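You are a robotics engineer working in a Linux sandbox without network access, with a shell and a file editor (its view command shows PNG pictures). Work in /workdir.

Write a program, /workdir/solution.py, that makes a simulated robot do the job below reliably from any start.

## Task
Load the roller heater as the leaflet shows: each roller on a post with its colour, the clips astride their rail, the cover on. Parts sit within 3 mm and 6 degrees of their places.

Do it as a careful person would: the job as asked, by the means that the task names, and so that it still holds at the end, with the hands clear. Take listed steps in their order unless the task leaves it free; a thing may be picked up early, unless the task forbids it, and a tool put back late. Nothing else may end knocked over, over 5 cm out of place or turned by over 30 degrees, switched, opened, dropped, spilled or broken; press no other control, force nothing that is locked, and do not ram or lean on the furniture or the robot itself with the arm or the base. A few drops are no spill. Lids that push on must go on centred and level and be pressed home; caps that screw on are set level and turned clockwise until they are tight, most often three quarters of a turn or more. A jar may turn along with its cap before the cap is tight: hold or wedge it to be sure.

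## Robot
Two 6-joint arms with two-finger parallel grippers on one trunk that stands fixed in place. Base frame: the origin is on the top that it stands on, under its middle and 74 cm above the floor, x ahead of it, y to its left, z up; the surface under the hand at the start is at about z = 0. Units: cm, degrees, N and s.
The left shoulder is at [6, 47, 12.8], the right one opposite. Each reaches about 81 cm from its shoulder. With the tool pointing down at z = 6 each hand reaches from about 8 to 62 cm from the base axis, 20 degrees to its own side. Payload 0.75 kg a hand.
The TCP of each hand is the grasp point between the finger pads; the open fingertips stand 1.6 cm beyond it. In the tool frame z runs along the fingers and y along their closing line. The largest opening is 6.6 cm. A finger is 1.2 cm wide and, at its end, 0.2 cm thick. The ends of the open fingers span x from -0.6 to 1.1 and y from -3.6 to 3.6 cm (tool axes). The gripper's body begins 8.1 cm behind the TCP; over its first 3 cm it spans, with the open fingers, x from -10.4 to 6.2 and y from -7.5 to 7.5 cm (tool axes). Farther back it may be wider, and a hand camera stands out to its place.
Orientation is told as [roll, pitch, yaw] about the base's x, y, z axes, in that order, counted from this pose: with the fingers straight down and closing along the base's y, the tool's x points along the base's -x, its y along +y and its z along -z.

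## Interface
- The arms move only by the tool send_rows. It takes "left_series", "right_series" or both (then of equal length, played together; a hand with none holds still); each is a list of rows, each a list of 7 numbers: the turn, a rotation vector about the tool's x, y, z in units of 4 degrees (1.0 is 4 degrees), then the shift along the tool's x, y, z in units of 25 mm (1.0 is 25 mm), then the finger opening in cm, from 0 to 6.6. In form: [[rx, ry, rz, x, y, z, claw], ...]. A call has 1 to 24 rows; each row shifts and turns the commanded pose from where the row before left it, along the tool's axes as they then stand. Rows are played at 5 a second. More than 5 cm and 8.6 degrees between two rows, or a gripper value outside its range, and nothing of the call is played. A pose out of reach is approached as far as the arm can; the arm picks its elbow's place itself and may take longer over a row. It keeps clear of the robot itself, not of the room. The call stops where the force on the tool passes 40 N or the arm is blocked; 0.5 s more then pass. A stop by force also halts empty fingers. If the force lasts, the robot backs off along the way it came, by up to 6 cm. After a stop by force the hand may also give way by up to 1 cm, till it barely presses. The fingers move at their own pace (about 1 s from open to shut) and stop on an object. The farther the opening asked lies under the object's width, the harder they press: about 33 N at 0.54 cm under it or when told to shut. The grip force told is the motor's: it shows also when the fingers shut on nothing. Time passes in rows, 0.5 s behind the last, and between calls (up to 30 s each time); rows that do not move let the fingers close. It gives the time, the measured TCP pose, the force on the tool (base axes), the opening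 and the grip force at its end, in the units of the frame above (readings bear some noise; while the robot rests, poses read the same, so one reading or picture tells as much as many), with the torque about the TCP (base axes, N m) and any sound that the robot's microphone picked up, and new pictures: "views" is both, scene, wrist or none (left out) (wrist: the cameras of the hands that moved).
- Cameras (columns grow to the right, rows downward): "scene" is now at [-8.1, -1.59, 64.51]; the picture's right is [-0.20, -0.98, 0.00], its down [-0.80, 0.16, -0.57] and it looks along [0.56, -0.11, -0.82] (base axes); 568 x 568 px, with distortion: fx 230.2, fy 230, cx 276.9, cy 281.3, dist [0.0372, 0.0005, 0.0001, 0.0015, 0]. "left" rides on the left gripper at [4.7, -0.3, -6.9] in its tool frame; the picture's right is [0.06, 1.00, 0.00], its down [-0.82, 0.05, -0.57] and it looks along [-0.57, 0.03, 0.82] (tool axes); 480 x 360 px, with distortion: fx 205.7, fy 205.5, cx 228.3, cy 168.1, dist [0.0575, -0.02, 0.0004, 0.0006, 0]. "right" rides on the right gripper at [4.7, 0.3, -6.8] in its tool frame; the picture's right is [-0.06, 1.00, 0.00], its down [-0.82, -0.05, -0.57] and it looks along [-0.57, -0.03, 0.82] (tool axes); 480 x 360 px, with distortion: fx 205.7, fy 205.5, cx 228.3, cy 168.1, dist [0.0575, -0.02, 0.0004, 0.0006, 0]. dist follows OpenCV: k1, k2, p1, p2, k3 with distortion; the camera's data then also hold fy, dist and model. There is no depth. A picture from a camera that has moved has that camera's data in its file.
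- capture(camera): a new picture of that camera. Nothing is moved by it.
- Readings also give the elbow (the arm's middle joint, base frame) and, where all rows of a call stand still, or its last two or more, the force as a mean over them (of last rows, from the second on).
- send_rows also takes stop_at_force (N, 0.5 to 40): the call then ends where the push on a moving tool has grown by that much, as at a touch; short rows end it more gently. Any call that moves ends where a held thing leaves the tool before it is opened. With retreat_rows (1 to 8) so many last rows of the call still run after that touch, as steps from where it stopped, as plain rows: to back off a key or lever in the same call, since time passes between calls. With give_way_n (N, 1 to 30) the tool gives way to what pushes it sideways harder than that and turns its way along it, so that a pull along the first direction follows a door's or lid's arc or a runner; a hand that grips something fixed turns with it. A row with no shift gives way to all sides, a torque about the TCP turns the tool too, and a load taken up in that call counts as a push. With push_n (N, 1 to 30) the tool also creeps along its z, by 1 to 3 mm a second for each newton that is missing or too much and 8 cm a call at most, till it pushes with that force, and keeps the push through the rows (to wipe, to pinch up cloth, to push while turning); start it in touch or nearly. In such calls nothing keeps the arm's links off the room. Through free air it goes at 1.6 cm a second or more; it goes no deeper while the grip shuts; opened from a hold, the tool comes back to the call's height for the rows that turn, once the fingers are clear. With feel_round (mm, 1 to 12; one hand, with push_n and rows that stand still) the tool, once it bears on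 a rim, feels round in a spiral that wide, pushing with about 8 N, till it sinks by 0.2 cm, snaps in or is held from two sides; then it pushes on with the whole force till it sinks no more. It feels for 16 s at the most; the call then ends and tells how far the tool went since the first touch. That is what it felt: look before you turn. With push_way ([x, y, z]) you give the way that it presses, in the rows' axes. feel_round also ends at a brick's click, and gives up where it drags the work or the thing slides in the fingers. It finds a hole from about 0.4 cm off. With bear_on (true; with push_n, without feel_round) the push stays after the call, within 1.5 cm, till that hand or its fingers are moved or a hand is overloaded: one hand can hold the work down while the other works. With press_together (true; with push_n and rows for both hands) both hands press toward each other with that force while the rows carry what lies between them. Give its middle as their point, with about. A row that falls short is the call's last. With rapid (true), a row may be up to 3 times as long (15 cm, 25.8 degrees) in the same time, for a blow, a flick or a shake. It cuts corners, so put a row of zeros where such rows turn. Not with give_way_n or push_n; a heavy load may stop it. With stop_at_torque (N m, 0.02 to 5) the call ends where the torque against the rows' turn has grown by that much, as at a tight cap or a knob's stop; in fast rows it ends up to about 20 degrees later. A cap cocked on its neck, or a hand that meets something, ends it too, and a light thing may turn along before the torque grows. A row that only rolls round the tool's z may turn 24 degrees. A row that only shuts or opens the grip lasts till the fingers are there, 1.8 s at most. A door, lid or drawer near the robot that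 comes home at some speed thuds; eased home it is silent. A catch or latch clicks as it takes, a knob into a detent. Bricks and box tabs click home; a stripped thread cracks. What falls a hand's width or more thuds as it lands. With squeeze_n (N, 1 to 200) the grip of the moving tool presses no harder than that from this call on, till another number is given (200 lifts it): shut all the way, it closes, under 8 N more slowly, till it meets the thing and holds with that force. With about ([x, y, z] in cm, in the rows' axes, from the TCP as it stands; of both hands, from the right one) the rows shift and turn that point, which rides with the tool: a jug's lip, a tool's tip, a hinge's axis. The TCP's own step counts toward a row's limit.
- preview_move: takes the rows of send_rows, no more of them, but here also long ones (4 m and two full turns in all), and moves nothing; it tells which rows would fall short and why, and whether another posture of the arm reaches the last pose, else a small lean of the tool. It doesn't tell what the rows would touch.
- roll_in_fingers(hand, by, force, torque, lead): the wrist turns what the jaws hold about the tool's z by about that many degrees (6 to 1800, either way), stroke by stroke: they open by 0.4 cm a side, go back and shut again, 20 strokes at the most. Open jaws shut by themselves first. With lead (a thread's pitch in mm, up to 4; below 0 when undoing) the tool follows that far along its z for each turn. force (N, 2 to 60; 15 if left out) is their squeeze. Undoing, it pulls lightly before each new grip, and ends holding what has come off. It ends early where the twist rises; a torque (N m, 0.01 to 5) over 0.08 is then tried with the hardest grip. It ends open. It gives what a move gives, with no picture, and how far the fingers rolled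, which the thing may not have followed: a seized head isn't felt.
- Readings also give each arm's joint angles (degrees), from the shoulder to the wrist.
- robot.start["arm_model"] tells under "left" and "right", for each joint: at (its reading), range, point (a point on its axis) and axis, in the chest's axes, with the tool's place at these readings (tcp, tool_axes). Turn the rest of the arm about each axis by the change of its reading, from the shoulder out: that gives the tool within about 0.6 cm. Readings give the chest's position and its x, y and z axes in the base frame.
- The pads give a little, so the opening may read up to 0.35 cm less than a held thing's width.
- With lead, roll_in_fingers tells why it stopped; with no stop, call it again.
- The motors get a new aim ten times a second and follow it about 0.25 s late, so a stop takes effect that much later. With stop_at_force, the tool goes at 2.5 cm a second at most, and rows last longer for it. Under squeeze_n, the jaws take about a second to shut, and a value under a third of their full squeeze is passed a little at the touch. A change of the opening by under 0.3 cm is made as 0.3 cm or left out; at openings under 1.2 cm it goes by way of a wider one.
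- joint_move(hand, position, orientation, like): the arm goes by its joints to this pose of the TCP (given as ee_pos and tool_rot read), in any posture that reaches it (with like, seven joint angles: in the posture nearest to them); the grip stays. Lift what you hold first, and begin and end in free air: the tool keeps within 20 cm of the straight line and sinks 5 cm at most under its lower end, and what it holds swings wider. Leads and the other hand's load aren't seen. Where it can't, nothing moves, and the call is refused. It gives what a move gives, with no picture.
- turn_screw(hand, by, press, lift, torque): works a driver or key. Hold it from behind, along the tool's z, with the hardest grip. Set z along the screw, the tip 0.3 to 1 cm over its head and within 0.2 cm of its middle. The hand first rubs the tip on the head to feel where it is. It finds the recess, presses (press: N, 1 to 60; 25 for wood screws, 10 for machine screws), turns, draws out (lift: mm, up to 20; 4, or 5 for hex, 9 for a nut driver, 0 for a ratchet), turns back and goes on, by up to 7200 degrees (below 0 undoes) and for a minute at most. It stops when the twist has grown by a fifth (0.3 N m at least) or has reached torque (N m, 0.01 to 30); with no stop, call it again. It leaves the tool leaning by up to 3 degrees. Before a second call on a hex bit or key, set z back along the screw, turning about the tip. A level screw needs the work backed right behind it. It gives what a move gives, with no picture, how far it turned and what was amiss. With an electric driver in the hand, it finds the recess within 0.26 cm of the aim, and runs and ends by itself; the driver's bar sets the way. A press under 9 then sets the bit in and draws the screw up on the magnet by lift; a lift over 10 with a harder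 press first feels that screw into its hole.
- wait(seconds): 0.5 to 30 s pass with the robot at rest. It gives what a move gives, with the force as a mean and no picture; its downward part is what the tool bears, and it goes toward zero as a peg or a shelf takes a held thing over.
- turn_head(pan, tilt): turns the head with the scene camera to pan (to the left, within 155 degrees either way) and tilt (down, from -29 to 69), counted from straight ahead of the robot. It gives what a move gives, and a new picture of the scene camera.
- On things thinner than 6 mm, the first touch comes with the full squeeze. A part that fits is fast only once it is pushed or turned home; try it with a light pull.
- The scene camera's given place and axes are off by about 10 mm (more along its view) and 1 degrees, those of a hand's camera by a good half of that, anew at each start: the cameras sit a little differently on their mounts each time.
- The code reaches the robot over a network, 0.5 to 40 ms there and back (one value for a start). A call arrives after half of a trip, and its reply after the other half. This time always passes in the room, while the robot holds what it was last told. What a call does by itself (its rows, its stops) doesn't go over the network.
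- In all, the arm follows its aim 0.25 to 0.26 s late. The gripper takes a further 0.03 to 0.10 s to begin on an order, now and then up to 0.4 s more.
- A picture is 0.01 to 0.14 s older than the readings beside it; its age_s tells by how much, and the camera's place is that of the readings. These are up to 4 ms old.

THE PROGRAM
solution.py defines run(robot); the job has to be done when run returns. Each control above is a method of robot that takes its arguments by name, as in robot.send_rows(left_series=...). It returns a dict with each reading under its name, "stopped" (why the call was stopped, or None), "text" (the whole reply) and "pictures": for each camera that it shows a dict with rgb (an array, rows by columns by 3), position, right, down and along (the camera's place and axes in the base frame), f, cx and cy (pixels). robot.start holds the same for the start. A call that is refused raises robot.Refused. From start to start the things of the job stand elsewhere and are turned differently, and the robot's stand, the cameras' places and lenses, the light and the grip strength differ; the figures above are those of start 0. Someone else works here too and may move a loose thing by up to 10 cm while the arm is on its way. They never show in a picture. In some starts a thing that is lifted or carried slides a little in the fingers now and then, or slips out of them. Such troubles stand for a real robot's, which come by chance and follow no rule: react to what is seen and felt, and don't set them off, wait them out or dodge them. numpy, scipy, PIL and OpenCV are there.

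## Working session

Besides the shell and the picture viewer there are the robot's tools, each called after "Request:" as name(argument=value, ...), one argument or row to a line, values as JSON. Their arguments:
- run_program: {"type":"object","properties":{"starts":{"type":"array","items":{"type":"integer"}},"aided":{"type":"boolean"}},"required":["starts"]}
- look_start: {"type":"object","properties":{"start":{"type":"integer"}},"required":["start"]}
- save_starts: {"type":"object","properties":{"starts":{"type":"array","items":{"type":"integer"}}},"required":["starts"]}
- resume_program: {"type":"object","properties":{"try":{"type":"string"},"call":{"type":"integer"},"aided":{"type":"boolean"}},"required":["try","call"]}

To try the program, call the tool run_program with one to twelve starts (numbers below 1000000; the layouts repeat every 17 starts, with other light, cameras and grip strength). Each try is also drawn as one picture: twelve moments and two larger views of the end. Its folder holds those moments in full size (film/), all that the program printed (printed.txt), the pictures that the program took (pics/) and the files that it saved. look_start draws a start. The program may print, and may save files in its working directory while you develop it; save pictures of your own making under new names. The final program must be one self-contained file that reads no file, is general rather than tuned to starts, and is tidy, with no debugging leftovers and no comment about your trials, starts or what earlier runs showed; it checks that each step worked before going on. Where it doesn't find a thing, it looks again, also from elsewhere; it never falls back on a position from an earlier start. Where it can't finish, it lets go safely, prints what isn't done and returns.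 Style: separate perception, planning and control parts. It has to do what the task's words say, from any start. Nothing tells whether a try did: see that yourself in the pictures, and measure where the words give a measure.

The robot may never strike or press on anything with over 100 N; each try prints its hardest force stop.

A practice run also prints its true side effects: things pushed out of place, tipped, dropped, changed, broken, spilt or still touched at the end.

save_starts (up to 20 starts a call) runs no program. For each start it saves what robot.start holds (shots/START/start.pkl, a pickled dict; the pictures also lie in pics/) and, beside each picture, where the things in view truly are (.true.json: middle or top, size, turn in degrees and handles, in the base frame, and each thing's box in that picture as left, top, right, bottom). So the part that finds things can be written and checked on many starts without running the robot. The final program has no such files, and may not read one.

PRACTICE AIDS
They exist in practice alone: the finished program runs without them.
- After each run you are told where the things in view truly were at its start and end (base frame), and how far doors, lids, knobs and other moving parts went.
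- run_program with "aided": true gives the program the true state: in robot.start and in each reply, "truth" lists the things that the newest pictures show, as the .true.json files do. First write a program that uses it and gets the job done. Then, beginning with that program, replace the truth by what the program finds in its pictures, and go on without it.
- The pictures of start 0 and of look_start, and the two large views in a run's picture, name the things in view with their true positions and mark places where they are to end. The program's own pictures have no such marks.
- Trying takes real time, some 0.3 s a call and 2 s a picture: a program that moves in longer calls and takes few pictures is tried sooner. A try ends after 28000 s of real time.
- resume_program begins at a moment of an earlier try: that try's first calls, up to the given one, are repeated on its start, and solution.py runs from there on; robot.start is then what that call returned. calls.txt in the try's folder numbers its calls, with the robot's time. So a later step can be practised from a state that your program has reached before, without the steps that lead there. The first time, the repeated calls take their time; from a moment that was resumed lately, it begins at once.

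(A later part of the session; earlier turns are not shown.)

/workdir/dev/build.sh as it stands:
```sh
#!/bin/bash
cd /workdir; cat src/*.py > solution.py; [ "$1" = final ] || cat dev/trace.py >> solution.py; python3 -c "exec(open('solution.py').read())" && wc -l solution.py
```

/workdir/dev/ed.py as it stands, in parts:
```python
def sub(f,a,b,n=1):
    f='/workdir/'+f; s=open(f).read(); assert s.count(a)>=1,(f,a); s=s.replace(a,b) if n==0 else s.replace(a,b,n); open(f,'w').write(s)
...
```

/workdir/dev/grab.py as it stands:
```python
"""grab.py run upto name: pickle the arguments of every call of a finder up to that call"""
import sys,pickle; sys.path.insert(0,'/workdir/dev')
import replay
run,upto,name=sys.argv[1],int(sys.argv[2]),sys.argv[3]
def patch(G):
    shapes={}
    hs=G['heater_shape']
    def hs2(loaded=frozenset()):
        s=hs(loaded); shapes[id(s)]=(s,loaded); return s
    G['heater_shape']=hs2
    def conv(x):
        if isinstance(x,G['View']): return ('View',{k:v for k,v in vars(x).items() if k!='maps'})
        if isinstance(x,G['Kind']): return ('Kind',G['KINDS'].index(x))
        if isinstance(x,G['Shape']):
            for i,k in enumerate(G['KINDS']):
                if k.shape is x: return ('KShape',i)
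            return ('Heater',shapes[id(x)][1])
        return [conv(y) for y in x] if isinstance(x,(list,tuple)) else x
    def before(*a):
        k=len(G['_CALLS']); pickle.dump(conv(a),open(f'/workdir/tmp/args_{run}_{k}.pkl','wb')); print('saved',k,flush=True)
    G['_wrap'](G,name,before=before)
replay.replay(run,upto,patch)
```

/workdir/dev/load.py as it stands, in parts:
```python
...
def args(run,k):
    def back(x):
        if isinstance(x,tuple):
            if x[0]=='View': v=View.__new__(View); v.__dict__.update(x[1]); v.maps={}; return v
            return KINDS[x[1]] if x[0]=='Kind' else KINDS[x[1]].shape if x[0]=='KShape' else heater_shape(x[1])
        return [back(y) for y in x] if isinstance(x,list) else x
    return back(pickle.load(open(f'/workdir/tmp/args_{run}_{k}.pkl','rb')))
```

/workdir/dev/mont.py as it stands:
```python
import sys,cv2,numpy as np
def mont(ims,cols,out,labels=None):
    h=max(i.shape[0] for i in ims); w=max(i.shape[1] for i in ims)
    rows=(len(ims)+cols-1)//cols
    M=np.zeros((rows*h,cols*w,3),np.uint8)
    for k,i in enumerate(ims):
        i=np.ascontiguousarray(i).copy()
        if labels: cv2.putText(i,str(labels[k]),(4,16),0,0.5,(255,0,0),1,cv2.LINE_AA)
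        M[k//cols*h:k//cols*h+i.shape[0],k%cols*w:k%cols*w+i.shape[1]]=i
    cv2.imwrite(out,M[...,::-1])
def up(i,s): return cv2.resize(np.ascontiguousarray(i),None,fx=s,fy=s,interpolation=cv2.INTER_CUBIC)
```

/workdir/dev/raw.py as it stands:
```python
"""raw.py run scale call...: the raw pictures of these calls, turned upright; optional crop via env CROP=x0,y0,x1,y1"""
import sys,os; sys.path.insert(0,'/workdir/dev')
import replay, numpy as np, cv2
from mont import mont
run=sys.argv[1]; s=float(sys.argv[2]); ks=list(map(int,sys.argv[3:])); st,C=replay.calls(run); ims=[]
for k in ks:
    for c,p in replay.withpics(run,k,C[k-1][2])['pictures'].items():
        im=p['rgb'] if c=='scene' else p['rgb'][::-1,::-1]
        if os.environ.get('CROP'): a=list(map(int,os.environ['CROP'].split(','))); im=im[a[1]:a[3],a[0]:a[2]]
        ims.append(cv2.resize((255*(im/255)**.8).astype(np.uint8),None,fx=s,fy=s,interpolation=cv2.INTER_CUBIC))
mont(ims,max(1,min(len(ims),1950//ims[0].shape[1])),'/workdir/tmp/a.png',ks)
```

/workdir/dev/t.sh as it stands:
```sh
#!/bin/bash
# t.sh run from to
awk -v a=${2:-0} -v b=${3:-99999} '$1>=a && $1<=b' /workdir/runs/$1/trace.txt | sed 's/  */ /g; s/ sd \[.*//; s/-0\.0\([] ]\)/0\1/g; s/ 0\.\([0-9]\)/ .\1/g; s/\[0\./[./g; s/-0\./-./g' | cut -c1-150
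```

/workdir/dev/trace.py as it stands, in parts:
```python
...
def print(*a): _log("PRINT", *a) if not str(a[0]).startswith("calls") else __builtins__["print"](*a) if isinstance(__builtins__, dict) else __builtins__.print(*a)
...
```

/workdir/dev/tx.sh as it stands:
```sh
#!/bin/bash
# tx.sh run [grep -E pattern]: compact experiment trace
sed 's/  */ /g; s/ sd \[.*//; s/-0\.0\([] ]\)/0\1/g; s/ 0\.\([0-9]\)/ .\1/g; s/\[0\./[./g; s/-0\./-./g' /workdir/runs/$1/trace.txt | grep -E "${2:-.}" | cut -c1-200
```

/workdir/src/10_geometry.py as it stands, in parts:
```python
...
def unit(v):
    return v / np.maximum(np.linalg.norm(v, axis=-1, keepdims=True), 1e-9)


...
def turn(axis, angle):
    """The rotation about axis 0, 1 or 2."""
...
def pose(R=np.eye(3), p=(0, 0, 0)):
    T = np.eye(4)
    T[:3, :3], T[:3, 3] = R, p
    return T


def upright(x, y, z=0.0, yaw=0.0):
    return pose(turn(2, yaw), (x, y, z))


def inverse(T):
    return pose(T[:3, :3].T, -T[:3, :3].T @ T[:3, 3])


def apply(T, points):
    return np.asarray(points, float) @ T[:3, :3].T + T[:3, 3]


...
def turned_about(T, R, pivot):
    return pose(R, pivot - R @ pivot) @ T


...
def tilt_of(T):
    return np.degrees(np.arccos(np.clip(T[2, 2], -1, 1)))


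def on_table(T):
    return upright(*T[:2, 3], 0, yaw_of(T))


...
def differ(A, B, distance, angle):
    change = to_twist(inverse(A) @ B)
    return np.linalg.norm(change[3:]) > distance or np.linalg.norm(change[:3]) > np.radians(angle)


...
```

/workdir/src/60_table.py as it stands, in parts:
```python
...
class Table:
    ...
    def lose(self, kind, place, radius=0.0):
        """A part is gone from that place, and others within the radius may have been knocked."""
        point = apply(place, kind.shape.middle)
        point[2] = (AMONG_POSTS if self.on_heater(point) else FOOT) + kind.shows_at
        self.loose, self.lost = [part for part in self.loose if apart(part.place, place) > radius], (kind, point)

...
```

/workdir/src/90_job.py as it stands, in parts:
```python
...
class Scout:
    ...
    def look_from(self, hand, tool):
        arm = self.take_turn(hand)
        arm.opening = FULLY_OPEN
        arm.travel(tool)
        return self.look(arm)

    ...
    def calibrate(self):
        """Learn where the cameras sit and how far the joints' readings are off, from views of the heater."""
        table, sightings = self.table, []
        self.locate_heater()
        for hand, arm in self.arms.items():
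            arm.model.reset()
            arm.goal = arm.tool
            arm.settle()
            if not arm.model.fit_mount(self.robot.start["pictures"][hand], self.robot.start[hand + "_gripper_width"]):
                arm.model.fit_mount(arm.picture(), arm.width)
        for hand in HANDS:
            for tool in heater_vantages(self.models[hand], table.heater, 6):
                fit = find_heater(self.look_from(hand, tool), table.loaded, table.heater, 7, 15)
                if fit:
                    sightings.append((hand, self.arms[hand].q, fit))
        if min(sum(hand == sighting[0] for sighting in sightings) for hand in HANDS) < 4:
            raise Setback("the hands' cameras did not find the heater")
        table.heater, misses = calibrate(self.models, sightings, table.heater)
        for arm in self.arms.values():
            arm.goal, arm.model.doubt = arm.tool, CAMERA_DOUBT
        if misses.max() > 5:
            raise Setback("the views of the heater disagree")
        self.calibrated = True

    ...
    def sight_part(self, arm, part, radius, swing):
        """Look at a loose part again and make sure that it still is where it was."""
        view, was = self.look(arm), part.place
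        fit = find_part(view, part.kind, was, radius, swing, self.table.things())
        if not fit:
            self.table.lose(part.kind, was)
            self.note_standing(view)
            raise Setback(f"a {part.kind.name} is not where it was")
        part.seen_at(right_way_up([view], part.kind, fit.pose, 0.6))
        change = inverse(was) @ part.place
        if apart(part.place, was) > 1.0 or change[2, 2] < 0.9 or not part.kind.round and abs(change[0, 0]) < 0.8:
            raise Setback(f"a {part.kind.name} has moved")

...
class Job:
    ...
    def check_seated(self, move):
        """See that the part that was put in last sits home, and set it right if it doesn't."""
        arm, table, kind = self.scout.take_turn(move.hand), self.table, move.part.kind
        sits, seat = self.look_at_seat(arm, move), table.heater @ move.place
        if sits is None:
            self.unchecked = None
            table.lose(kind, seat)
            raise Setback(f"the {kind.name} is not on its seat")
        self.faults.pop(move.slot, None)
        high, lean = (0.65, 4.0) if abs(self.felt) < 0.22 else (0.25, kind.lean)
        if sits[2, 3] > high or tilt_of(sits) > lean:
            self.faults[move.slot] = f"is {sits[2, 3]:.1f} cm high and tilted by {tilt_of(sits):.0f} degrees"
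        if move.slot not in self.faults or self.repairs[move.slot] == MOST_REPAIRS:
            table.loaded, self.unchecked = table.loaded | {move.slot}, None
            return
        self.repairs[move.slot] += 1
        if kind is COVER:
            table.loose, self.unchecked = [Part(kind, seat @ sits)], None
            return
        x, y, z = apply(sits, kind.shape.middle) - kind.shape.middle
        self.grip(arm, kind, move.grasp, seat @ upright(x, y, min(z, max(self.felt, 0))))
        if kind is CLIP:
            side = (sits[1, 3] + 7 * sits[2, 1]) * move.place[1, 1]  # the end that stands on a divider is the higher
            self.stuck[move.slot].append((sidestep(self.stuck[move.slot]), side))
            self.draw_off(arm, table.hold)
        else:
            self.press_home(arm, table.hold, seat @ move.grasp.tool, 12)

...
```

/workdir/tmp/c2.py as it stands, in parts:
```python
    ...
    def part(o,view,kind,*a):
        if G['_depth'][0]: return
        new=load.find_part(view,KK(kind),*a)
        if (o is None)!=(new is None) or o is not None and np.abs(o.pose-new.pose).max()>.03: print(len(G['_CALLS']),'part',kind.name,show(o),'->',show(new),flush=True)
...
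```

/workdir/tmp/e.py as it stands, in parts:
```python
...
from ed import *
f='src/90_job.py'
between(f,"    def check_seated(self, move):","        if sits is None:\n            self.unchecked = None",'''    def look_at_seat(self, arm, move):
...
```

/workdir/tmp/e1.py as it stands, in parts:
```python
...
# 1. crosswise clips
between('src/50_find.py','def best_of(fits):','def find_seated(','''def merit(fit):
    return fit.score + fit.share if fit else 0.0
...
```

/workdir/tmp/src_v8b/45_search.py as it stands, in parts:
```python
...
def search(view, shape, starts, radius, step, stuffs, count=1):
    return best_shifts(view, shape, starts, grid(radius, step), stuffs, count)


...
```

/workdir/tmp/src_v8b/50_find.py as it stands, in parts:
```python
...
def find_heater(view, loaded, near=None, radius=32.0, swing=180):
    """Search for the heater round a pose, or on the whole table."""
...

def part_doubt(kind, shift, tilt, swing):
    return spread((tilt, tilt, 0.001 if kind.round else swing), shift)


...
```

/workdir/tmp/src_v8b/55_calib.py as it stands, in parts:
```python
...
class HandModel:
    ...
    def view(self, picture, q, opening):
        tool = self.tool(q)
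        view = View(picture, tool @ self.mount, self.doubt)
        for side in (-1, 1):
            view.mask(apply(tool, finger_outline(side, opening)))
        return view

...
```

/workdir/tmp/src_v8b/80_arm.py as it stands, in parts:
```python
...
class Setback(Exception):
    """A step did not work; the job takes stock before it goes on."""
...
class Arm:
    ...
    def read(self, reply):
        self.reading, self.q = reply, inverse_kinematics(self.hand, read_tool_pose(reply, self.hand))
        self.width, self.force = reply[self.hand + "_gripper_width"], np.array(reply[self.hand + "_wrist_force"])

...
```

```bash
cd /workdir && cat > tmp/felt.py <<'E'
import glob,re,sys,numpy as np
rows=[]
for f in sorted(sum((glob.glob('runs/%s*/trace.txt'%p) for p in sys.argv[1:]),[])):
    L=open(f).read().split('\n'); hz=0; last=None; pitch=None; hist=[]
    for i,l in enumerate(L):
        m=re.search(r'fit heater .* at \[\S+ \S+ (\S+)\]',l)
        if m and last is None: hz=float(m[1])
        m=re.search(r"PLAN .*'clip', 'held'.*pitch (\d+)",l)
        if m: pitch=m[1]
        m=re.search(r' go . \[\S+ \S+ (\S+)\].* F \[\S+ \S+ (\S+)\]',l)
        if m: z=float(m[1]); fz=float(m[2])
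        m=re.search(r'pressed to (\d+) N, left (\S+) .* push (\d+) max (\d+)',l)
        if m: hist.append((float(m[2]),int(m[3]),z,fz)); last=hist[-1]
        m=re.search(r'^\s*(\d+)\s+SITS (1[0-3]) \[(\S+) (\S+) \S+\]\[(\S+) (\S+) (\S+)\]',l)
        if m and last:
            felt=last[0]-.8; raw=last[2]-5-hz
            print(f.split('/')[1][9:],m[1],'s',m[2],'p',pitch,'slide',hist[-2][1],'end',last[1],'felt %.2f raw %.2f shift %.2f'%(felt,raw,raw-felt),'vis z',m[7],'y',m[6],'tilt',m[3],m[4])
        if 'SITS' in l or 'AIM' in l: last=None
E
python tmp/felt.py 038 039 040 | sed 's/ 0\./ ./g; s/-0\./-./g'
```

```text
101 469 s 13 p 0 slide 9 end 17 felt -.05 raw -.08 shift -.03 vis z .14 y -.05 tilt -1.4 -.0
101 516 s 12 p 8 slide 11 end 19 felt -.04 raw .05 shift .09 vis z .21 y -.03 tilt -1.1 -.6
101 563 s 11 p 8 slide 19 end 28 felt .04 raw -.09 shift -.13 vis z .42 y -.10 tilt -1.2 -1.3
101 641 s 10 p 8 slide 15 end 28 felt -.06 raw .00 shift .06 vis z .31 y -.03 tilt -.8 -.7
88 513 s 10 p 0 slide 7 end 14 felt -.10 raw -.10 shift .00 vis z .19 y -.05 tilt -.6 -1.1
88 567 s 11 p 8 slide 11 end 19 felt .00 raw .03 shift .03 vis z .41 y -.09 tilt .3 1.2
88 616 s 12 p 8 slide 8 end 17 felt -.03 raw -.03 shift .00 vis z .41 y -.11 tilt -.9 -1.4
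88 670 s 13 p 16 slide 27 end 27 felt .51 raw .52 shift .01 vis z .81 y -.19 tilt -2.3 -1.2
88 722 s 13 p 16 slide 26 end 26 felt .59 raw .63 shift .04 vis z .91 y -.31 tilt -3.3 -.8
88 771 s 13 p 16 slide 24 end 24 felt .42 raw .41 shift -.01 vis z .73 y -.29 tilt -6.1 -.4
88 824 s 13 p 16 slide 28 end 28 felt .40 raw .40 shift .00 vis z .68 y -.21 tilt -2.5 -.4
88 879 s 13 p 16 slide 12 end 20 felt .06 raw .09 shift .03 vis z .49 y -.07 tilt -5.2 -.2
89 488 s 13 p 8 slide 12 end 20 felt -.02 raw -.01 shift .01 vis z .17 y -.02 tilt .7 .3
89 541 s 12 p 8 slide 13 end 20 felt -.07 raw -.11 shift -.04 vis z .19 y -.05 tilt -.0 .3
89 592 s 11 p 0 slide 13 end 22 felt .06 raw -.02 shift -.08 vis z -.09 y .01 tilt -1.3 .7
89 641 s 10 p 0 slide 12 end 19 felt .10 raw .03 shift -.07 vis z .32 y -.06 tilt -1.6 .3
94 619 s 13 p 0 slide 18 end 25 felt .05 raw -.02 shift -.07 vis z .26 y -.04 tilt -2.6 .8
94 663 s 12 p 0 slide 7 end 14 felt .03 raw -.01 shift -.04 vis z .18 y .07 tilt -.6 -.3
94 711 s 10 p 16 slide 12 end 22 felt -.04 raw .02 shift .06 vis z .10 y -.02 tilt -.4 .9
94 762 s 11 p 24 slide 27 end 27 felt .62 raw .56 shift -.06 vis z .81 y -.04 tilt 2.3 -.1
94 814 s 11 p 24 slide 21 end 26 felt -.06 raw -.24 shift -.18 vis z .13 y -.15 tilt .4 -.2
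95 474 s 12 p 16 slide 8 end 17 felt -.06 raw -.05 shift .01 vis z .10 y -.04 tilt -.0 .4
95 519 s 11 p 8 slide 7 end 15 felt -.04 raw -.03 shift .01 vis z .29 y -.02 tilt -.6 -1.8
95 569 s 10 p 8 slide 8 end 16 felt .01 raw .04 shift .03 vis z .38 y -.06 tilt -.6 1.7
95 653 s 13 p 16 slide 22 end 22 felt -.15 raw -.15 shift .00 vis z .03 y -.14 tilt -.3 -.5
98 499 s 10 p 24 slide 11 end 20 felt .01 raw -.04 shift -.05 vis z .04 y -.06 tilt -.1 .3
98 562 s 11 p 16 slide 7 end 17 felt .12 raw .12 shift .00 vis z .33 y -.03 tilt .0 .3
98 614 s 12 p 8 slide 14 end 21 felt .05 raw .09 shift .04 vis z .07 y .01 tilt .1 .1
98 696 s 13 p 0 slide 17 end 24 felt .14 raw .07 shift -.07 vis z .23 y -.12 tilt .1 1.0
102 562 s 10 p 0 slide 13 end 22 felt -.08 raw -.26 shift -.18 vis z -.12 y .04 tilt .2 .1
102 613 s 11 p 8 slide 13 end 24 felt -.12 raw -.13 shift -.01 vis z -.09 y -.04 tilt -.3 -3.3
102 717 s 12 p 0 slide 11 end 18 felt -.04 raw -.20 shift -.16 vis z -.07 y .07 tilt -2.7 -2.2
102 766 s 13 p 0 slide 9 end 16 felt -.03 raw -.04 shift -.01 vis z .13 y -.01 tilt -.3 -3.3
103 473 s 10 p 8 slide 25 end 25 felt .55 raw .32 shift -.23 vis z .75 y -.10 tilt -2.9 .6
103 526 s 10 p 8 slide 20 end 28 felt .06 raw -.11 shift -.17 vis z -.01 y .03 tilt -1.6 .7
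103 572 s 11 p 16 slide 9 end 18 felt -.02 raw .03 shift .05 vis z .41 y -.07 tilt -.1 -.8
103 625 s 12 p 0 slide 13 end 22 felt .06 raw .04 shift -.02 vis z .38 y -.03 tilt -2.1 2.2
103 682 s 13 p 8 slide 16 end 25 felt .02 raw .05 shift .03 vis z .66 y -.09 tilt -1.8 -.6
103 737 s 13 p 8 slide 17 end 27 felt .14 raw .11 shift -.03 vis z .73 y .01 tilt -2.4 -1.2
103 793 s 13 p 8 slide 17 end 27 felt .13 raw .12 shift -.01 vis z .32 y -.07 tilt -4.0 .1
104 480 s 10 p 8 slide 14 end 23 felt -.05 raw -.06 shift -.01 vis z .14 y -.02 tilt .1 -1.0
104 533 s 11 p 16 slide 8 end 17 felt -.02 raw .06 shift .08 vis z .43 y -.11 tilt -1.9 -1.4
104 589 s 12 p 0 slide 7 end 17 felt .01 raw .01 shift .00 vis z -.08 y .10 tilt -1.1 -2.0
104 644 s 13 p 8 slide 7 end 18 felt -.08 raw -.03 shift .05 vis z .35 y -.12 tilt -.5 -2.3
107 485 s 10 p 16 slide 15 end 22 felt -.12 raw -.16 shift -.04 vis z -.07 y -.05 tilt .5 .6
107 542 s 11 p 8 slide 9 end 16 felt .04 raw .01 shift -.03 vis z .28 y -.03 tilt -.5 -.5
107 588 s 12 p 0 slide 8 end 15 felt .02 raw -.07 shift -.09 vis z -.00 y .04 tilt -1.4 -3.4
107 641 s 13 p 16 slide 14 end 22 felt -.05 raw -.03 shift .02 vis z .19 y -.06 tilt -2.0 -.5
108 461 s 10 p 0 slide 27 end 27 felt .62 raw .56 shift -.06 vis z .85 y -.13 tilt -3.3 -.5
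108 551 s 10 p 0 slide 18 end 28 felt .06 raw -.01 shift -.07 vis z .24 y .05 tilt -4.4 -.0
108 624 s 11 p 8 slide 13 end 20 felt .00 raw .03 shift .03 vis z .38 y -.11 tilt -1.6 -.1
108 680 s 12 p 0 slide 20 end 7 felt -.88 raw 1.25 shift 2.13 vis z .18 y -.11 tilt -.2 .6
108 764 s 13 p 0 slide 16 end 25 felt .10 raw .02 shift -.08 vis z .29 y -.08 tilt -1.9 .6
109 446 s 13 p 0 slide 14 end 23 felt -.01 raw -.01 shift -.00 vis z -.02 y .07 tilt -1.2 -.4
109 500 s 12 p 0 slide 9 end 17 felt .01 raw -.03 shift -.04 vis z .28 y -.06 tilt -.4 1.7
109 564 s 11 p 0 slide 13 end 24 felt .02 raw -.06 shift -.08 vis z .18 y .08 tilt -.1 1.0
109 612 s 10 p 8 slide 14 end 21 felt .02 raw -.01 shift -.03 vis z .35 y -.06 tilt -1.8 1.0
110 510 s 13 p 24 slide 26 end 26 felt .53 raw .57 shift .04 vis z .64 y -.12 tilt -.7 .2
110 572 s 13 p 24 slide 22 end 22 felt .56 raw .43 shift -.13 vis z .61 y -.10 tilt -2.5 .3
110 637 s 13 p 24 slide 15 end 22 felt -.05 raw -.11 shift -.06 vis z .10 y .01 tilt -.9 .4
110 699 s 12 p 16 slide 17 end 24 felt -.01 raw .19 shift .20 vis z .31 y -.08 tilt -.4 .3
110 756 s 11 p 8 slide 15 end 24 felt .02 raw .13 shift .11 vis z .14 y -.16 tilt -2.1 .9
112 470 s 11 p 16 slide 12 end 21 felt .04 raw .07 shift .03 vis z .08 y .01 tilt -.0 1.4
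112 521 s 10 p 8 slide 13 end 21 felt .03 raw .10 shift .07 vis z .16 y -.03 tilt .1 1.1
112 596 s 12 p 16 slide 8 end 16 felt -.08 raw .01 shift .09 vis z .24 y -.05 tilt .5 -1.1
112 683 s 13 p 16 slide 6 end 13 felt -.04 raw .01 shift .05 vis z .06 y -.04 tilt -1.4 -1.2
113 512 s 13 p 0 slide 8 end 16 felt -.03 raw -.11 shift -.08 vis z .13 y -.05 tilt -.5 -.5
113 560 s 12 p 8 slide 20 end 28 felt -.03 raw -.01 shift .02 vis z .29 y -.09 tilt -.7 -1.2
113 603 s 11 p 0 slide 14 end 22 felt -.07 raw -.12 shift -.05 vis z .23 y .03 tilt -1.1 -.4
113 667 s 10 p 16 slide 21 end 29 felt .16 raw .25 shift .09 vis z .60 y -.12 tilt -1.7 -.8
114 589 s 13 p 0 slide 8 end 20 felt -.76 raw .08 shift .84 vis z .12 y -.07 tilt -2.4 .7
114 650 s 12 p 0 slide 9 end 19 felt .02 raw -.02 shift -.04 vis z .10 y .01 tilt -1.9 .4
114 697 s 11 p 0 slide 14 end 23 felt -.04 raw .00 shift .04 vis z .27 y -.00 tilt -1.6 .2
114 772 s 10 p 8 slide 8 end 20 felt -.03 raw -.16 shift -.13 vis z .31 y -.10 tilt -1.4 -.2
116 496 s 13 p 16 slide 11 end 18 felt -.05 raw -.12 shift -.07 vis z .10 y -.09 tilt -.5 -.2
116 555 s 12 p 16 slide 9 end 18 felt -.08 raw -.10 shift -.02 vis z .16 y -.01 tilt -.3 -.4
116 605 s 11 p 8 slide 8 end 17 felt -.08 raw -.24 shift -.16 vis z .14 y -.11 tilt -.5 -.1
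116 656 s 10 p 24 slide 12 end 21 felt -.15 raw -.11 shift .04 vis z .23 y -.01 tilt 2.7 .0
117 477 s 13 p 0 slide 8 end 16 felt .00 raw -.03 shift -.03 vis z .17 y .04 tilt .7 .5
117 534 s 12 p 0 slide 7 end 17 felt -.03 raw -.05 shift -.02 vis z .22 y .01 tilt .1 1.6
117 580 s 11 p 0 slide 14 end 23 felt -.01 raw .00 shift .01 vis z -.28 y .14 tilt .4 1.5
117 624 s 10 p 8 slide 7 end 16 felt -.05 raw -.03 shift .02 vis z .00 y -.12 tilt -1.9 1.1
```

```bash
cd /workdir && dev/t.sh 040_start110 0 62 | grep -v " go " | cut -c1-170; grep -c "find heater NONE" runs/03[89]*/trace.txt runs/040*/trace.txt | tr '\n' ' ' | sed 's/runs\///g; s/\/trace.txt//g'
```

```text
 0 LOCATE_HEATER
 0 PARK
 1 PARK
 3 find heater 390/444 s0.00 at [27.91 -4.08 .59] yaw 8.8 tilt .6 d
 7 find heater 292/351 s0.00 at [32.13 -2.83 .07] yaw 5.5 tilt 9.0 d [3.1 -8.4 -3.1][4.36 .59 .07]
 9 find heater 253/304 s0.00 at [32.08 -3.83 1.52] yaw 5.6 tilt 8.2 d [1.8 -8.0 -3.0][4.16 -.40 1.52]
 11 find heater NONE
 13 find heater 336/367 s0.00 at [30.88 -3.35 -.53] yaw 3.4 tilt 8.6 d [3.7 -7.7 -5.1][3.04 .26 -.53]
 15 find heater NONE
 17 find heater NONE
 17 PARK
 20 find heater 407/470 s0.00 at [28.98 -3.97 -.17] yaw 11.4 tilt 1.0 d [-.3 1.0 2.6][1.07 -.05 -.17]
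 22 find heater 439/518 s0.00 at [28.99 -3.71 .27] yaw 11.6 tilt .9 d [.9 .1 2.8][1.12 .20 .27]
 24 find heater 377/425 s0.00 at [28.77 -3.32 -.05] yaw 11.4 tilt .3 d [-.3 .0 2.6][.97 .62 -.05]
 26 find heater 323/377 s0.00 at [29.40 -3.87 -.48] yaw 10.8 tilt 1.1 d [-1.1 .2 2.0][1.50 -.02 -.48]
 28 find heater 302/326 s0.00 at [29.69 -4.07 -.63] yaw 10.6 tilt 1.9 d [-1.9 -.1 1.8][1.76 -.26 -.63]
 30 find heater 319/361 s0.00 at [29.51 -4.20 -.26] yaw 10.9 tilt 2.0 d [-1.3 1.5 2.1][1.56 -.36 -.26]
 30 SETBACK the hands' cameras did not find the heater
 30 PRINT the hands' cameras did not find the heater
 30 RECOVER
 31 LOCATE_HEATER
 31 PARK
 33 find heater 387/444 s0.00 at [27.91 -4.08 .58] yaw 8.8 tilt .6 d
 37 find heater 296/353 s0.00 at [32.17 -2.82 .07] yaw 5.6 tilt 8.9 d [3.0 -8.4 -2.9][4.40 .59 .07]
 39 find heater 253/308 s0.00 at [32.18 -3.79 1.56] yaw 5.7 tilt 8.3 d [1.8 -8.1 -2.9][4.26 -.36 1.56]
 41 find heater NONE
 43 find heater 350/387 s0.00 at [30.74 -2.46 -1.46] yaw 3.6 tilt 8.5 d [4.6 -7.2 -4.9][3.04 1.18 -1.46]
 45 find heater 427/498 s0.00 at [30.70 -.49 -3.32] yaw 4.4 tilt 8.7 d [6.4 -5.9 -4.1][3.30 3.12 -3.32]
 47 find heater NONE
 47 PARK
 50 find heater 399/467 s0.00 at [29.02 -3.98 -.17] yaw 11.3 tilt 1.0 d [-.3 .9 2.6][1.11 -.07 -.17]
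 52 find heater 437/515 s0.00 at [28.93 -3.66 .30] yaw 11.6 tilt 1.0 d [1.0 .1 2.8][1.07 .26 .30]
 54 find heater 379/423 s0.00 at [28.85 -3.30 -.04] yaw 11.3 tilt .2 d [-.2 0 2.5][1.05 .63 -.04]
 56 find heater 327/380 s0.00 at [29.44 -3.83 -.48] yaw 10.7 tilt .9 d [-.9 .0 1.9][1.55 .02 -.48]
 58 find heater 300/325 s0.00 at [29.75 -4.04 -.58] yaw 10.6 tilt 1.8 d [-1.7 -.2 1.8][1.82 -.23 -.58]
 60 find heater 315/358 s0.00 at [29.53 -4.23 -.24] yaw 10.7 tilt 2.1 d [-1.4 1.5 1.9][1.58 -.39 -.24]
 60 CALIB [1.7 1.5 1.1 2.1 .7 1.1 1.2 .9 1.4 .8] ['[3.2 -1.1 .7 -8.2 -1.1 -.1]', '[-.1 -.1 0 -.7 -.7 2.3]']
 60 SURVEY
 60 PARK
038_start101:0 038_start88:0 038_start89:0 038_start94:0 038_start95:0 038_start98:0 039_start102:0 039_start103:0 039_start104:0 039_start107:0 039_start108:0 039_start109:0 040_start110:5 040_start112:0 040_start113:0 040_start114:0 040_start116:0 040_start117:0 
```

```bash
cd /workdir && cat dev/load.py dev/replay.py | head -80; python dev/grab.py 040_start110 18 find_heater 2>&1 | tail -8; python dev/raw.py 040_start110 1.2 11 15 17
```

```text
"""exec all source parts into one namespace"""
import glob, pickle, json, time, sys, numpy as np
for _f in sorted(glob.glob('/workdir/src/*.py')): exec(compile(open(_f).read(),_f,'exec'),globals())
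from mont import *
np.set_printoptions(precision=3,suppress=True,linewidth=200)
def log(run): return pickle.load(open(f'/workdir/runs/{run}/log.pkl','rb'))
def shot(s): return pickle.load(open(f'/workdir/shots/{s}/start.pkl','rb'))
def truth(s): return json.load(open(f'/workdir/shots/{s}/pics/000_scene.true.json'))['things']
def drawfit(fits,s=2,flip=True,gamma=.75,blind=True):
    fits=fits if isinstance(fits,(list,tuple)) else [fits]
    v=fits[0].view if isinstance(fits[0],Fit) else fits[0]; im=255*(v.rgb/255)**gamma
    if blind: im=im*(1-.3*v.blind[...,None])+.3*v.blind[...,None]*np.array([0,0,255])
    im=cv2.resize(im.astype(np.uint8),None,fx=s,fy=s,interpolation=cv2.INTER_CUBIC)
    for f in fits:
        if not isinstance(f,Fit): continue
        i,px,o=f.visible_edges(); m=dict(zip(f.index,f.misses()[0]))
        for k,p in zip(i,px):
            c=(255,255,0) if k not in m else (0,255,0) if abs(m[k])<1 else (255,0,0)
            cv2.circle(im,tuple((((p+.5)*s-.5)*16).astype(int)),18,c,-1,cv2.LINE_AA,4)
    return np.ascontiguousarray(im[::-1,::-1]) if flip else im
def crop(im,c,r):
    c=np.array(c).astype(int); return cv2.copyMakeBorder(im,r,r,r,r,0)[max(c[1],0):max(c[1],0)+2*r,max(c[0],0):max(c[0],0)+2*r]
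def bundle(build,G,obs,fixed=(),reaches=(6,5,4,3,3,2.5,2.5,2.5),damp=30.):
    """obs: list of [view,pose,doubt,extra]; build(G,extra)->shape"""
    names=[k for k in G if k not in fixed]; T0=[o[1] for o in obs]; G0=dict(G)
    for R in reaches:
        A=np.eye(len(names))*damp;b=damp*np.array([G[k]-G0[k] for k in names]); keep=[];rs=[]; cache={}
        for o,t0 in zip(obs,T0):
            v,T,D,ex=o
            if ex not in cache: cache[ex]=[build(G,ex)]+[build({**G,k:G[k]+1e-5},ex) for k in names]
            f=Fit.__new__(Fit); f.view=v; f.shape=cache[ex][0]; f.pose=T; f.others=(); f.find_edges(R); r,J=f.misses(); Jg=[]
            for s in cache[ex][1:]: f.shape=s; Jg.append((f.misses()[0]-r)/1e-5)
            Jg=np.array(Jg).T; W=1/(1+(r/(R/4))**2)/.5**2; P=np.linalg.inv(D)
            Hi=np.linalg.inv(J.T@(J*W[:,None])+P); gp=J.T@(W*r)+P@to_twist(inverse(t0)@T); Xm=J.T@(Jg*W[:,None])
            A+=Jg.T@(Jg*W[:,None])-Xm.T@Hi@Xm; b+=Jg.T@(W*r)-Xm.T@Hi@gp; keep.append((Hi,Xm,gp)); rs.append(np.median(np.abs(r)))
        d=-np.linalg.solve(A,b)
        for k,e in zip(names,d): G[k]+=e
        for o,(Hi,Xm,gp) in zip(obs,keep): o[1]=o[1]@from_twist(-Hi@(gp+Xm@d))
    print('res',np.array(rs).round(2)); print({k:round(float(x),3) for k,x in G.items()}); print('sd',dict(zip(names,np.sqrt(np.diag(np.linalg.inv(A))).round(3).tolist())))
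    return G
def darkblind(v,thr=60):
    m=(cv2.GaussianBlur(v.rgb.max(2),(0,0),1)<thr).astype(np.uint8); m=cv2.morphologyEx(m,cv2.MORPH_OPEN,np.ones((7,7)))
    n,l,st,_=cv2.connectedComponentsWithStats(m); m=np.isin(l,[k for k in range(1,n) if st[k,4]>6000])
    v.blind[cv2.dilate(m.astype(np.uint8),np.ones((7,7)))>0]=1; return v
def rawview(r,h,d=(3,.8)): p=r['pictures'][h]; return View(p,read_camera_pose(p),spread(*d))
def zoom(f,size=300,pad=.75):
    im=drawfit(f,4,flip=False); px=(f.view.project(apply(f.pose,f.shape.points))+.5)*4; c=(px.min(0)+px.max(0))/2; r=int(min(700,np.ptp(px,axis=0).max()*pad))
    return np.ascontiguousarray(cv2.resize(crop(im,np.clip(c,0,[im.shape[1]-1,im.shape[0]-1]),r),(size,size),interpolation=cv2.INTER_AREA)[::-1,::-1])
def args(run,k):
    def back(x):
        if isinstance(x,tuple):
            if x[0]=='View': v=View.__new__(View); v.__dict__.update(x[1]); v.maps={}; return v
            return KINDS[x[1]] if x[0]=='Kind' else KINDS[x[1]].shape if x[0]=='KShape' else heater_shape(x[1])
        return [back(y) for y in x] if isinstance(x,list) else x
    return back(pickle.load(open(f'/workdir/tmp/args_{run}_{k}.pkl','rb')))
"""replay a run offline: R=Replay(run); R.go() runs the current sources against the logged replies"""
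import pickle,glob,numpy as np,cv2,os
class End(BaseException): pass
def calls(run):
    start,C=pickle.load(open(f'/workdir/runs/{run}/calls.pkl','rb')); return start,C
import functools
@functools.lru_cache(None)
def numbers(run):
    have=sorted({int(os.path.basename(f).split('_')[0]) for f in glob.glob(f'/workdir/runs/{run}/pics/*.png')})
    ks=[k+1 for k,(n,kw,r) in enumerate(calls(run)[1]) if not isinstance(r,str) and r['pictures']]
    return dict(zip(ks[::-1],have[::-1]))
def withpics(run,k,rep):
    k=numbers(run).get(k,0)
    if not k and not glob.glob(f'/workdir/runs/{run}/pics/000_*.png'): return rep
    rep=dict(rep); rep['pictures']={c:{**p,'rgb':np.ascontiguousarray(cv2.imread(f'/workdir/runs/{run}/pics/{k:03d}_{c}.png')[...,::-1])} for c,p in rep['pictures'].items()}; return rep
class Fake:
    class Refused(Exception): pass
    def __init__(s,run,upto=None):
        s.run=run; st,s.C=calls(run); s.start=withpics(run,0,st); s.k=0; s.upto=upto or len(s.C)
    def __getattr__(s,name):
        def call(**kw):
            if s.k>=s.upto: raise End
            n,k,rep=s.C[s.k]; s.k+=1
            if n!=name: print('diverged at',s.k); raise End
            if isinstance(rep,str): raise s.Refused(rep)
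saved 3
saved 7
saved 9
saved 11
saved 13
saved 15
saved 17
```

View /workdir/tmp/a.png

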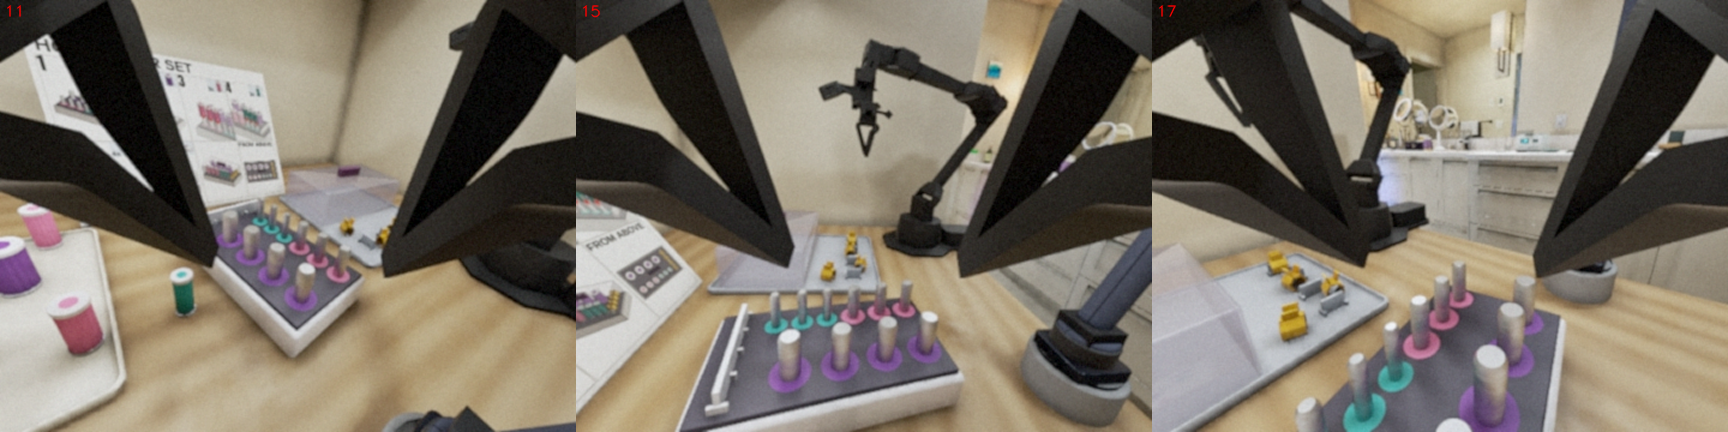

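```bash
cd /workdir && cat > tmp/ask.py <<'E'
import sys; sys.path.insert(0,'/workdir/dev')
from load import *
def askew(view, loaded, near):
    for n,(axis, angle) in enumerate(((0, 0), *itertools.product(range(2), (-7, 7)))):
        v = copy.copy(view)
        v.camera = turned_about(view.camera, turn(axis, angle), view.eye)
        fit = find_heater(v, loaded, near, 7, 15)
        if fit: return n,fit
    return None,None
rng=np.random.default_rng(0)
for k in (7,9,11,13,15,17):
    view,loaded,near,*_=args('040_start110',k)
    t=time.time(); n,f=askew(view,loaded,near); print(k,n,f and (f.support,f.expected,round(tilt_of(f.pose),1),f.pose[:3,3]),'%.1fs'%(time.time()-t))
    if f:
        true_cam=on_table(upright(29,-3.7,0,11.3))@inverse(f.pose)@f.view.camera; res=[]
        for i in range(8):
            ax=unit(rng.normal(size=3)); v=copy.copy(view); wrist=apply(true_cam,[0,8,-10])
            v.camera=turned_about(true_cam,Rotation.from_rotvec(ax*np.radians(12)).as_matrix(),wrist)
            n2,f2=askew(v,loaded,near)
            res.append(n2 if not f2 or not differ(inverse(f2.view.camera)@f2.pose,inverse(f.view.camera)@f.pose,.5,2) else 'WRONG')
        print('    ',res)
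E
python tmp/ask.py
```

```text
7 0 (292, 351, np.float64(9.0), array([32.13 , -2.827,  0.073])) 0.1s
     [0, 0, 0, 2, 2, 2, 0, 1]
9 0 (253, 304, np.float64(8.2), array([32.08 , -3.833,  1.522])) 0.1s
     [0, 0, 2, 0, 0, 1, 2, 3]
11 2 (305, 346, np.float64(11.8), array([32.957, -1.997,  0.641])) 0.4s
     [1, 2, 0, 0, 4, 0, 1, 2]
13 0 (336, 367, np.float64(8.6), array([30.878, -3.353, -0.531])) 0.1s
     [1, None, 3, 0, 2, 1, 0, 2]
15 1 (436, 499, np.float64(5.1), array([30.62 , -4.033, -0.542])) 0.3s
     [0, 2, 4, None, None, 1, 0, 0]
17 1 (184, 223, np.float64(5.8), array([31.027, -4.354, -1.637])) 0.3s
     [2, 2, None, 0, 3, 0, None, 0]
```

```bash
cd /workdir && cp -r src tmp/src_v10 && cat dev/ed.py && python - <<'E'
import sys; sys.path.insert(0,'dev')
from ed import *
sub('src/50_find.py','''def part_doubt(kind''','''def find_heater_askew(view, loaded, near):
    """Search for the heater in a view whose camera may point some degrees away from where it is read to."""
    for axis, angle in ((0, 0), *itertools.product((0, 1), (-7, 7))):
        tipped = copy.copy(view)
        tipped.camera = turned_about(view.camera, turn(axis, angle), view.eye)
        fit = find_heater(tipped, loaded, near, 7, 15)
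        if fit:
            return fit
    return None


def part_doubt(kind''')
sub('src/90_job.py','fit = find_heater(self.look_from(hand, tool), table.loaded, table.heater, 7, 15)','fit = find_heater_askew(self.look_from(hand, tool), table.loaded, table.heater)')
sub('src/90_job.py','''            raise Setback(f"a {part.kind.name} has moved")''','''            if fit.score < 0.85:  # a fallen part can look much like a standing one from one side
                self.table.lose(part.kind, part.place)
            raise Setback(f"a {part.kind.name} has moved")''')
sub('src/90_job.py','''        high, lean = (0.65, 4.0) if abs(self.felt) < 0.22 else (0.25, kind.lean)
''','''        high = np.interp(self.felt, (0, 0.25), (0.6, 0.25))  # the eye may err more where the hand felt it home
        lean = 4.0 if self.felt < 0.22 else kind.lean
''')
E
python dev/mkresume.py 040_start110 775
```

```text
def sub(f,a,b,n=1):
    f='/workdir/'+f; s=open(f).read(); assert s.count(a)>=1,(f,a); s=s.replace(a,b) if n==0 else s.replace(a,b,n); open(f,'w').write(s)
def between(f,a,b,new):
    f='/workdir/'+f; s=open(f).read(); i=s.index(a); j=s.index(b,i) if b else len(s); open(f,'w').write(s[:i]+new+s[j:])
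2248 solution.py
resume at call 775 loaded [0, 1, 2, 3, 4, 5, 6, 7, 8, 9, 11, 12, 13]
```

Request:
resume_program(
  try="040_start110",
  call=775,
)

```text
start 110: the program ran to its end; ended at 1084 s after 115 calls; force stops 0; side effects: none; picture: runs/041_start110/film.png
truly, at the start (base frame, cm): roller heater middle [29.6, -3.5, 4.8], turned 9.0 degrees; large roller middle [41.5, 35.1, 3.7], turned -83.0 degrees; large roller middle [40.5, 23.8, 3.7], turned -154.0 degrees; large roller middle [31.6, 27.3, 3.7], turned -36.0 degrees; large roller middle [26.3, 36.5, 3.7], turned -90.0 degrees; medium roller middle [49.0, 21.4, 3.7], turned 6.0 degrees; medium roller middle [35.8, 37.0, 3.7], turned -90.0 degrees; medium roller middle [28.2, 18.5, 3.7], turned -112.0 degrees; small roller middle [52.7, 36.5, 3.1], turned -46.0 degrees; small roller middle [26.1, 30.2, 3.7], turned 38.0 degrees; small roller middle [28.0, 9.2, 3.1], turned 87.0 degrees; roller clip middle [31.4, -24.4, 2.5], turned -114.0 degrees; roller clip middle [24.5, -28.3, 2.5], turned -12.0 degrees; roller clip middle [26.8, -35.3, 2.5], turned 5.0 degrees; roller clip middle [26.0, -43.2, 2.5], turned -91.0 degrees; clear roller cover middle [42.7, -34.4, 5.7], turned -91.0 degrees
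truly, at the end (base frame, cm): roller heater middle [30.1, -3.1, 4.8], turned 8.0 degrees; large roller middle [19.6, -1.1, 8.1], turned 158.0 degrees; large roller middle [24.6, -0.4, 8.1], turned 141.0 degrees; large roller middle [34.5, 1.0, 8.1], turned -84.0 degrees; large roller middle [29.5, 0.3, 8.1], turned -178.0 degrees; medium roller middle [20.2, -8.4, 8.1], turned -22.0 degrees; medium roller middle [27.7, -7.3, 8.1], turned -142.0 degrees; medium roller middle [24.0, -7.8, 8.1], turned -112.0 degrees; small roller middle [31.1, -6.8, 8.1], turned -120.0 degrees; small roller middle [34.2, -6.4, 8.1], turned 68.0 degrees; small roller middle [37.4, -5.9, 8.1], turned 68.0 degrees; roller clip middle [41.1, -6.1, 6.9], turned 7.0 degrees; roller clip middle [39.8, 2.9, 6.9], turned 7.0 degrees; roller clip middle [40.6, -3.1, 7.0], turned 8.0 degrees; roller clip middle [40.2, -0.1, 6.9], turned 8.0 degrees; clear roller cover middle [30.1, -3.2, 9.4], turned -172.0 degrees
calls 115 | 2 SETBACK a clip has moved
```

```bash
cd /workdir && dev/tx.sh 041_start110 'PLAN|SETB|STOP|SITS|fallen|standing|find clip|fingers' | cut -c1-160; dev/build.sh; grep -c _STATE solution.py; tail -2 solution.py | cut -c1-100
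```

```text
 0 PLAN ('right', 'clip', '[30.6 -33.5 2.4]', 'grasp', 1, 'pitch 8', 'slot', 10, '[10.4 -4.5 5.0]', 'tilt 0', 'cost 3.4')
 2 find clip 120/144 s0.71 at [30.69 -33.26 .61] yaw 67.5 tilt .1 d [.0 -.2 89.2][-.03 .27 .11]
 2 SETBACK a clip has moved
 11 fallen clip 4 near [30.7 -33.3 1.8] ('[30.51 -33.89 1.60]', 'z', '[-.39 -.91 -.11]', 'x', '[-.12 -.07 .99]')
 11 PLAN ('right', 'clip', '[30.5 -33.9 1.6]', 'grasp', 27, 'pitch 55', 'slot', None, '[28.0 -18.0 .0]', 'tilt 0', 'cost 17.5')
 18 find clip 113/170 s0.64 at [31.40 -32.16 2.02] yaw -140.2 tilt 98.7 d [.7 -2.3 0][.20 -.16 -.03]
 22 fingers .0 -> 2.37
 23 PLAN ('right', 'clip', 'held', 'grasp', 0, 'pitch 55', 'slot', None, '[28.0 -18.0 .0]', 'tilt 0', 'cost 14.5')
 34 fingers 4.14 -> 4.13
 35 PLAN ('right', 'clip', '[28.2 -17.8 1.9]', 'grasp', 1, 'pitch 8', 'slot', 10, '[10.4 -4.5 5.0]', 'tilt 0', 'cost 2.7')
 37 find clip 112/138 s0.86 at [28.01 -17.63 -.33] yaw -4.8 tilt .2 d [.1 -.2 -5.1][-.18 .12 -.26]
 44 find clip 100/130 s0.72 at [27.99 -17.76 -.04] yaw -1.4 tilt .1 d [-.1 .1 3.4][-.00 -.13 .29]
 48 fingers .0 -> 1.61
 49 PLAN ('right', 'clip', 'held', 'grasp', 0, 'pitch 8', 'slot', 10, '[10.4 -4.5 5.0]', 'tilt 0', 'cost 2.6')
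 83 fingers 2.29 -> 2.24
 85 SITS 10 [-.1 .6 -.1][-.01 -.02 .13]
 85 PLAN ('right', 'cover', '[43.0 -34.8 9.6]', 'grasp', 0, 'pitch 0', 'slot', 14, '[.0 .0 4.3]', 'tilt 0', 'cost 1.4')
 96 fingers .0 -> 1.56
 97 PLAN ('right', 'cover', 'held', 'grasp', 0, 'pitch 0', 'slot', 14, '[.0 .0 4.3]', 'tilt 0', 'cost 1.1')
 111 fingers 2.26 -> 2.26
 113 SITS 14 [-.1 .0 .0][.03 -.05 -.13]
2248 solution.py
2
_wrap(Job, 'aim', lambda o, s, arm, hold, place: hold.kind is CLIP and (_log('    AIM foot in seat',
_wrap(Scout, 'sight_seated', lambda o, s, arm, m: m.part.kind is CLIP and _true_rel(s, None, m))
```

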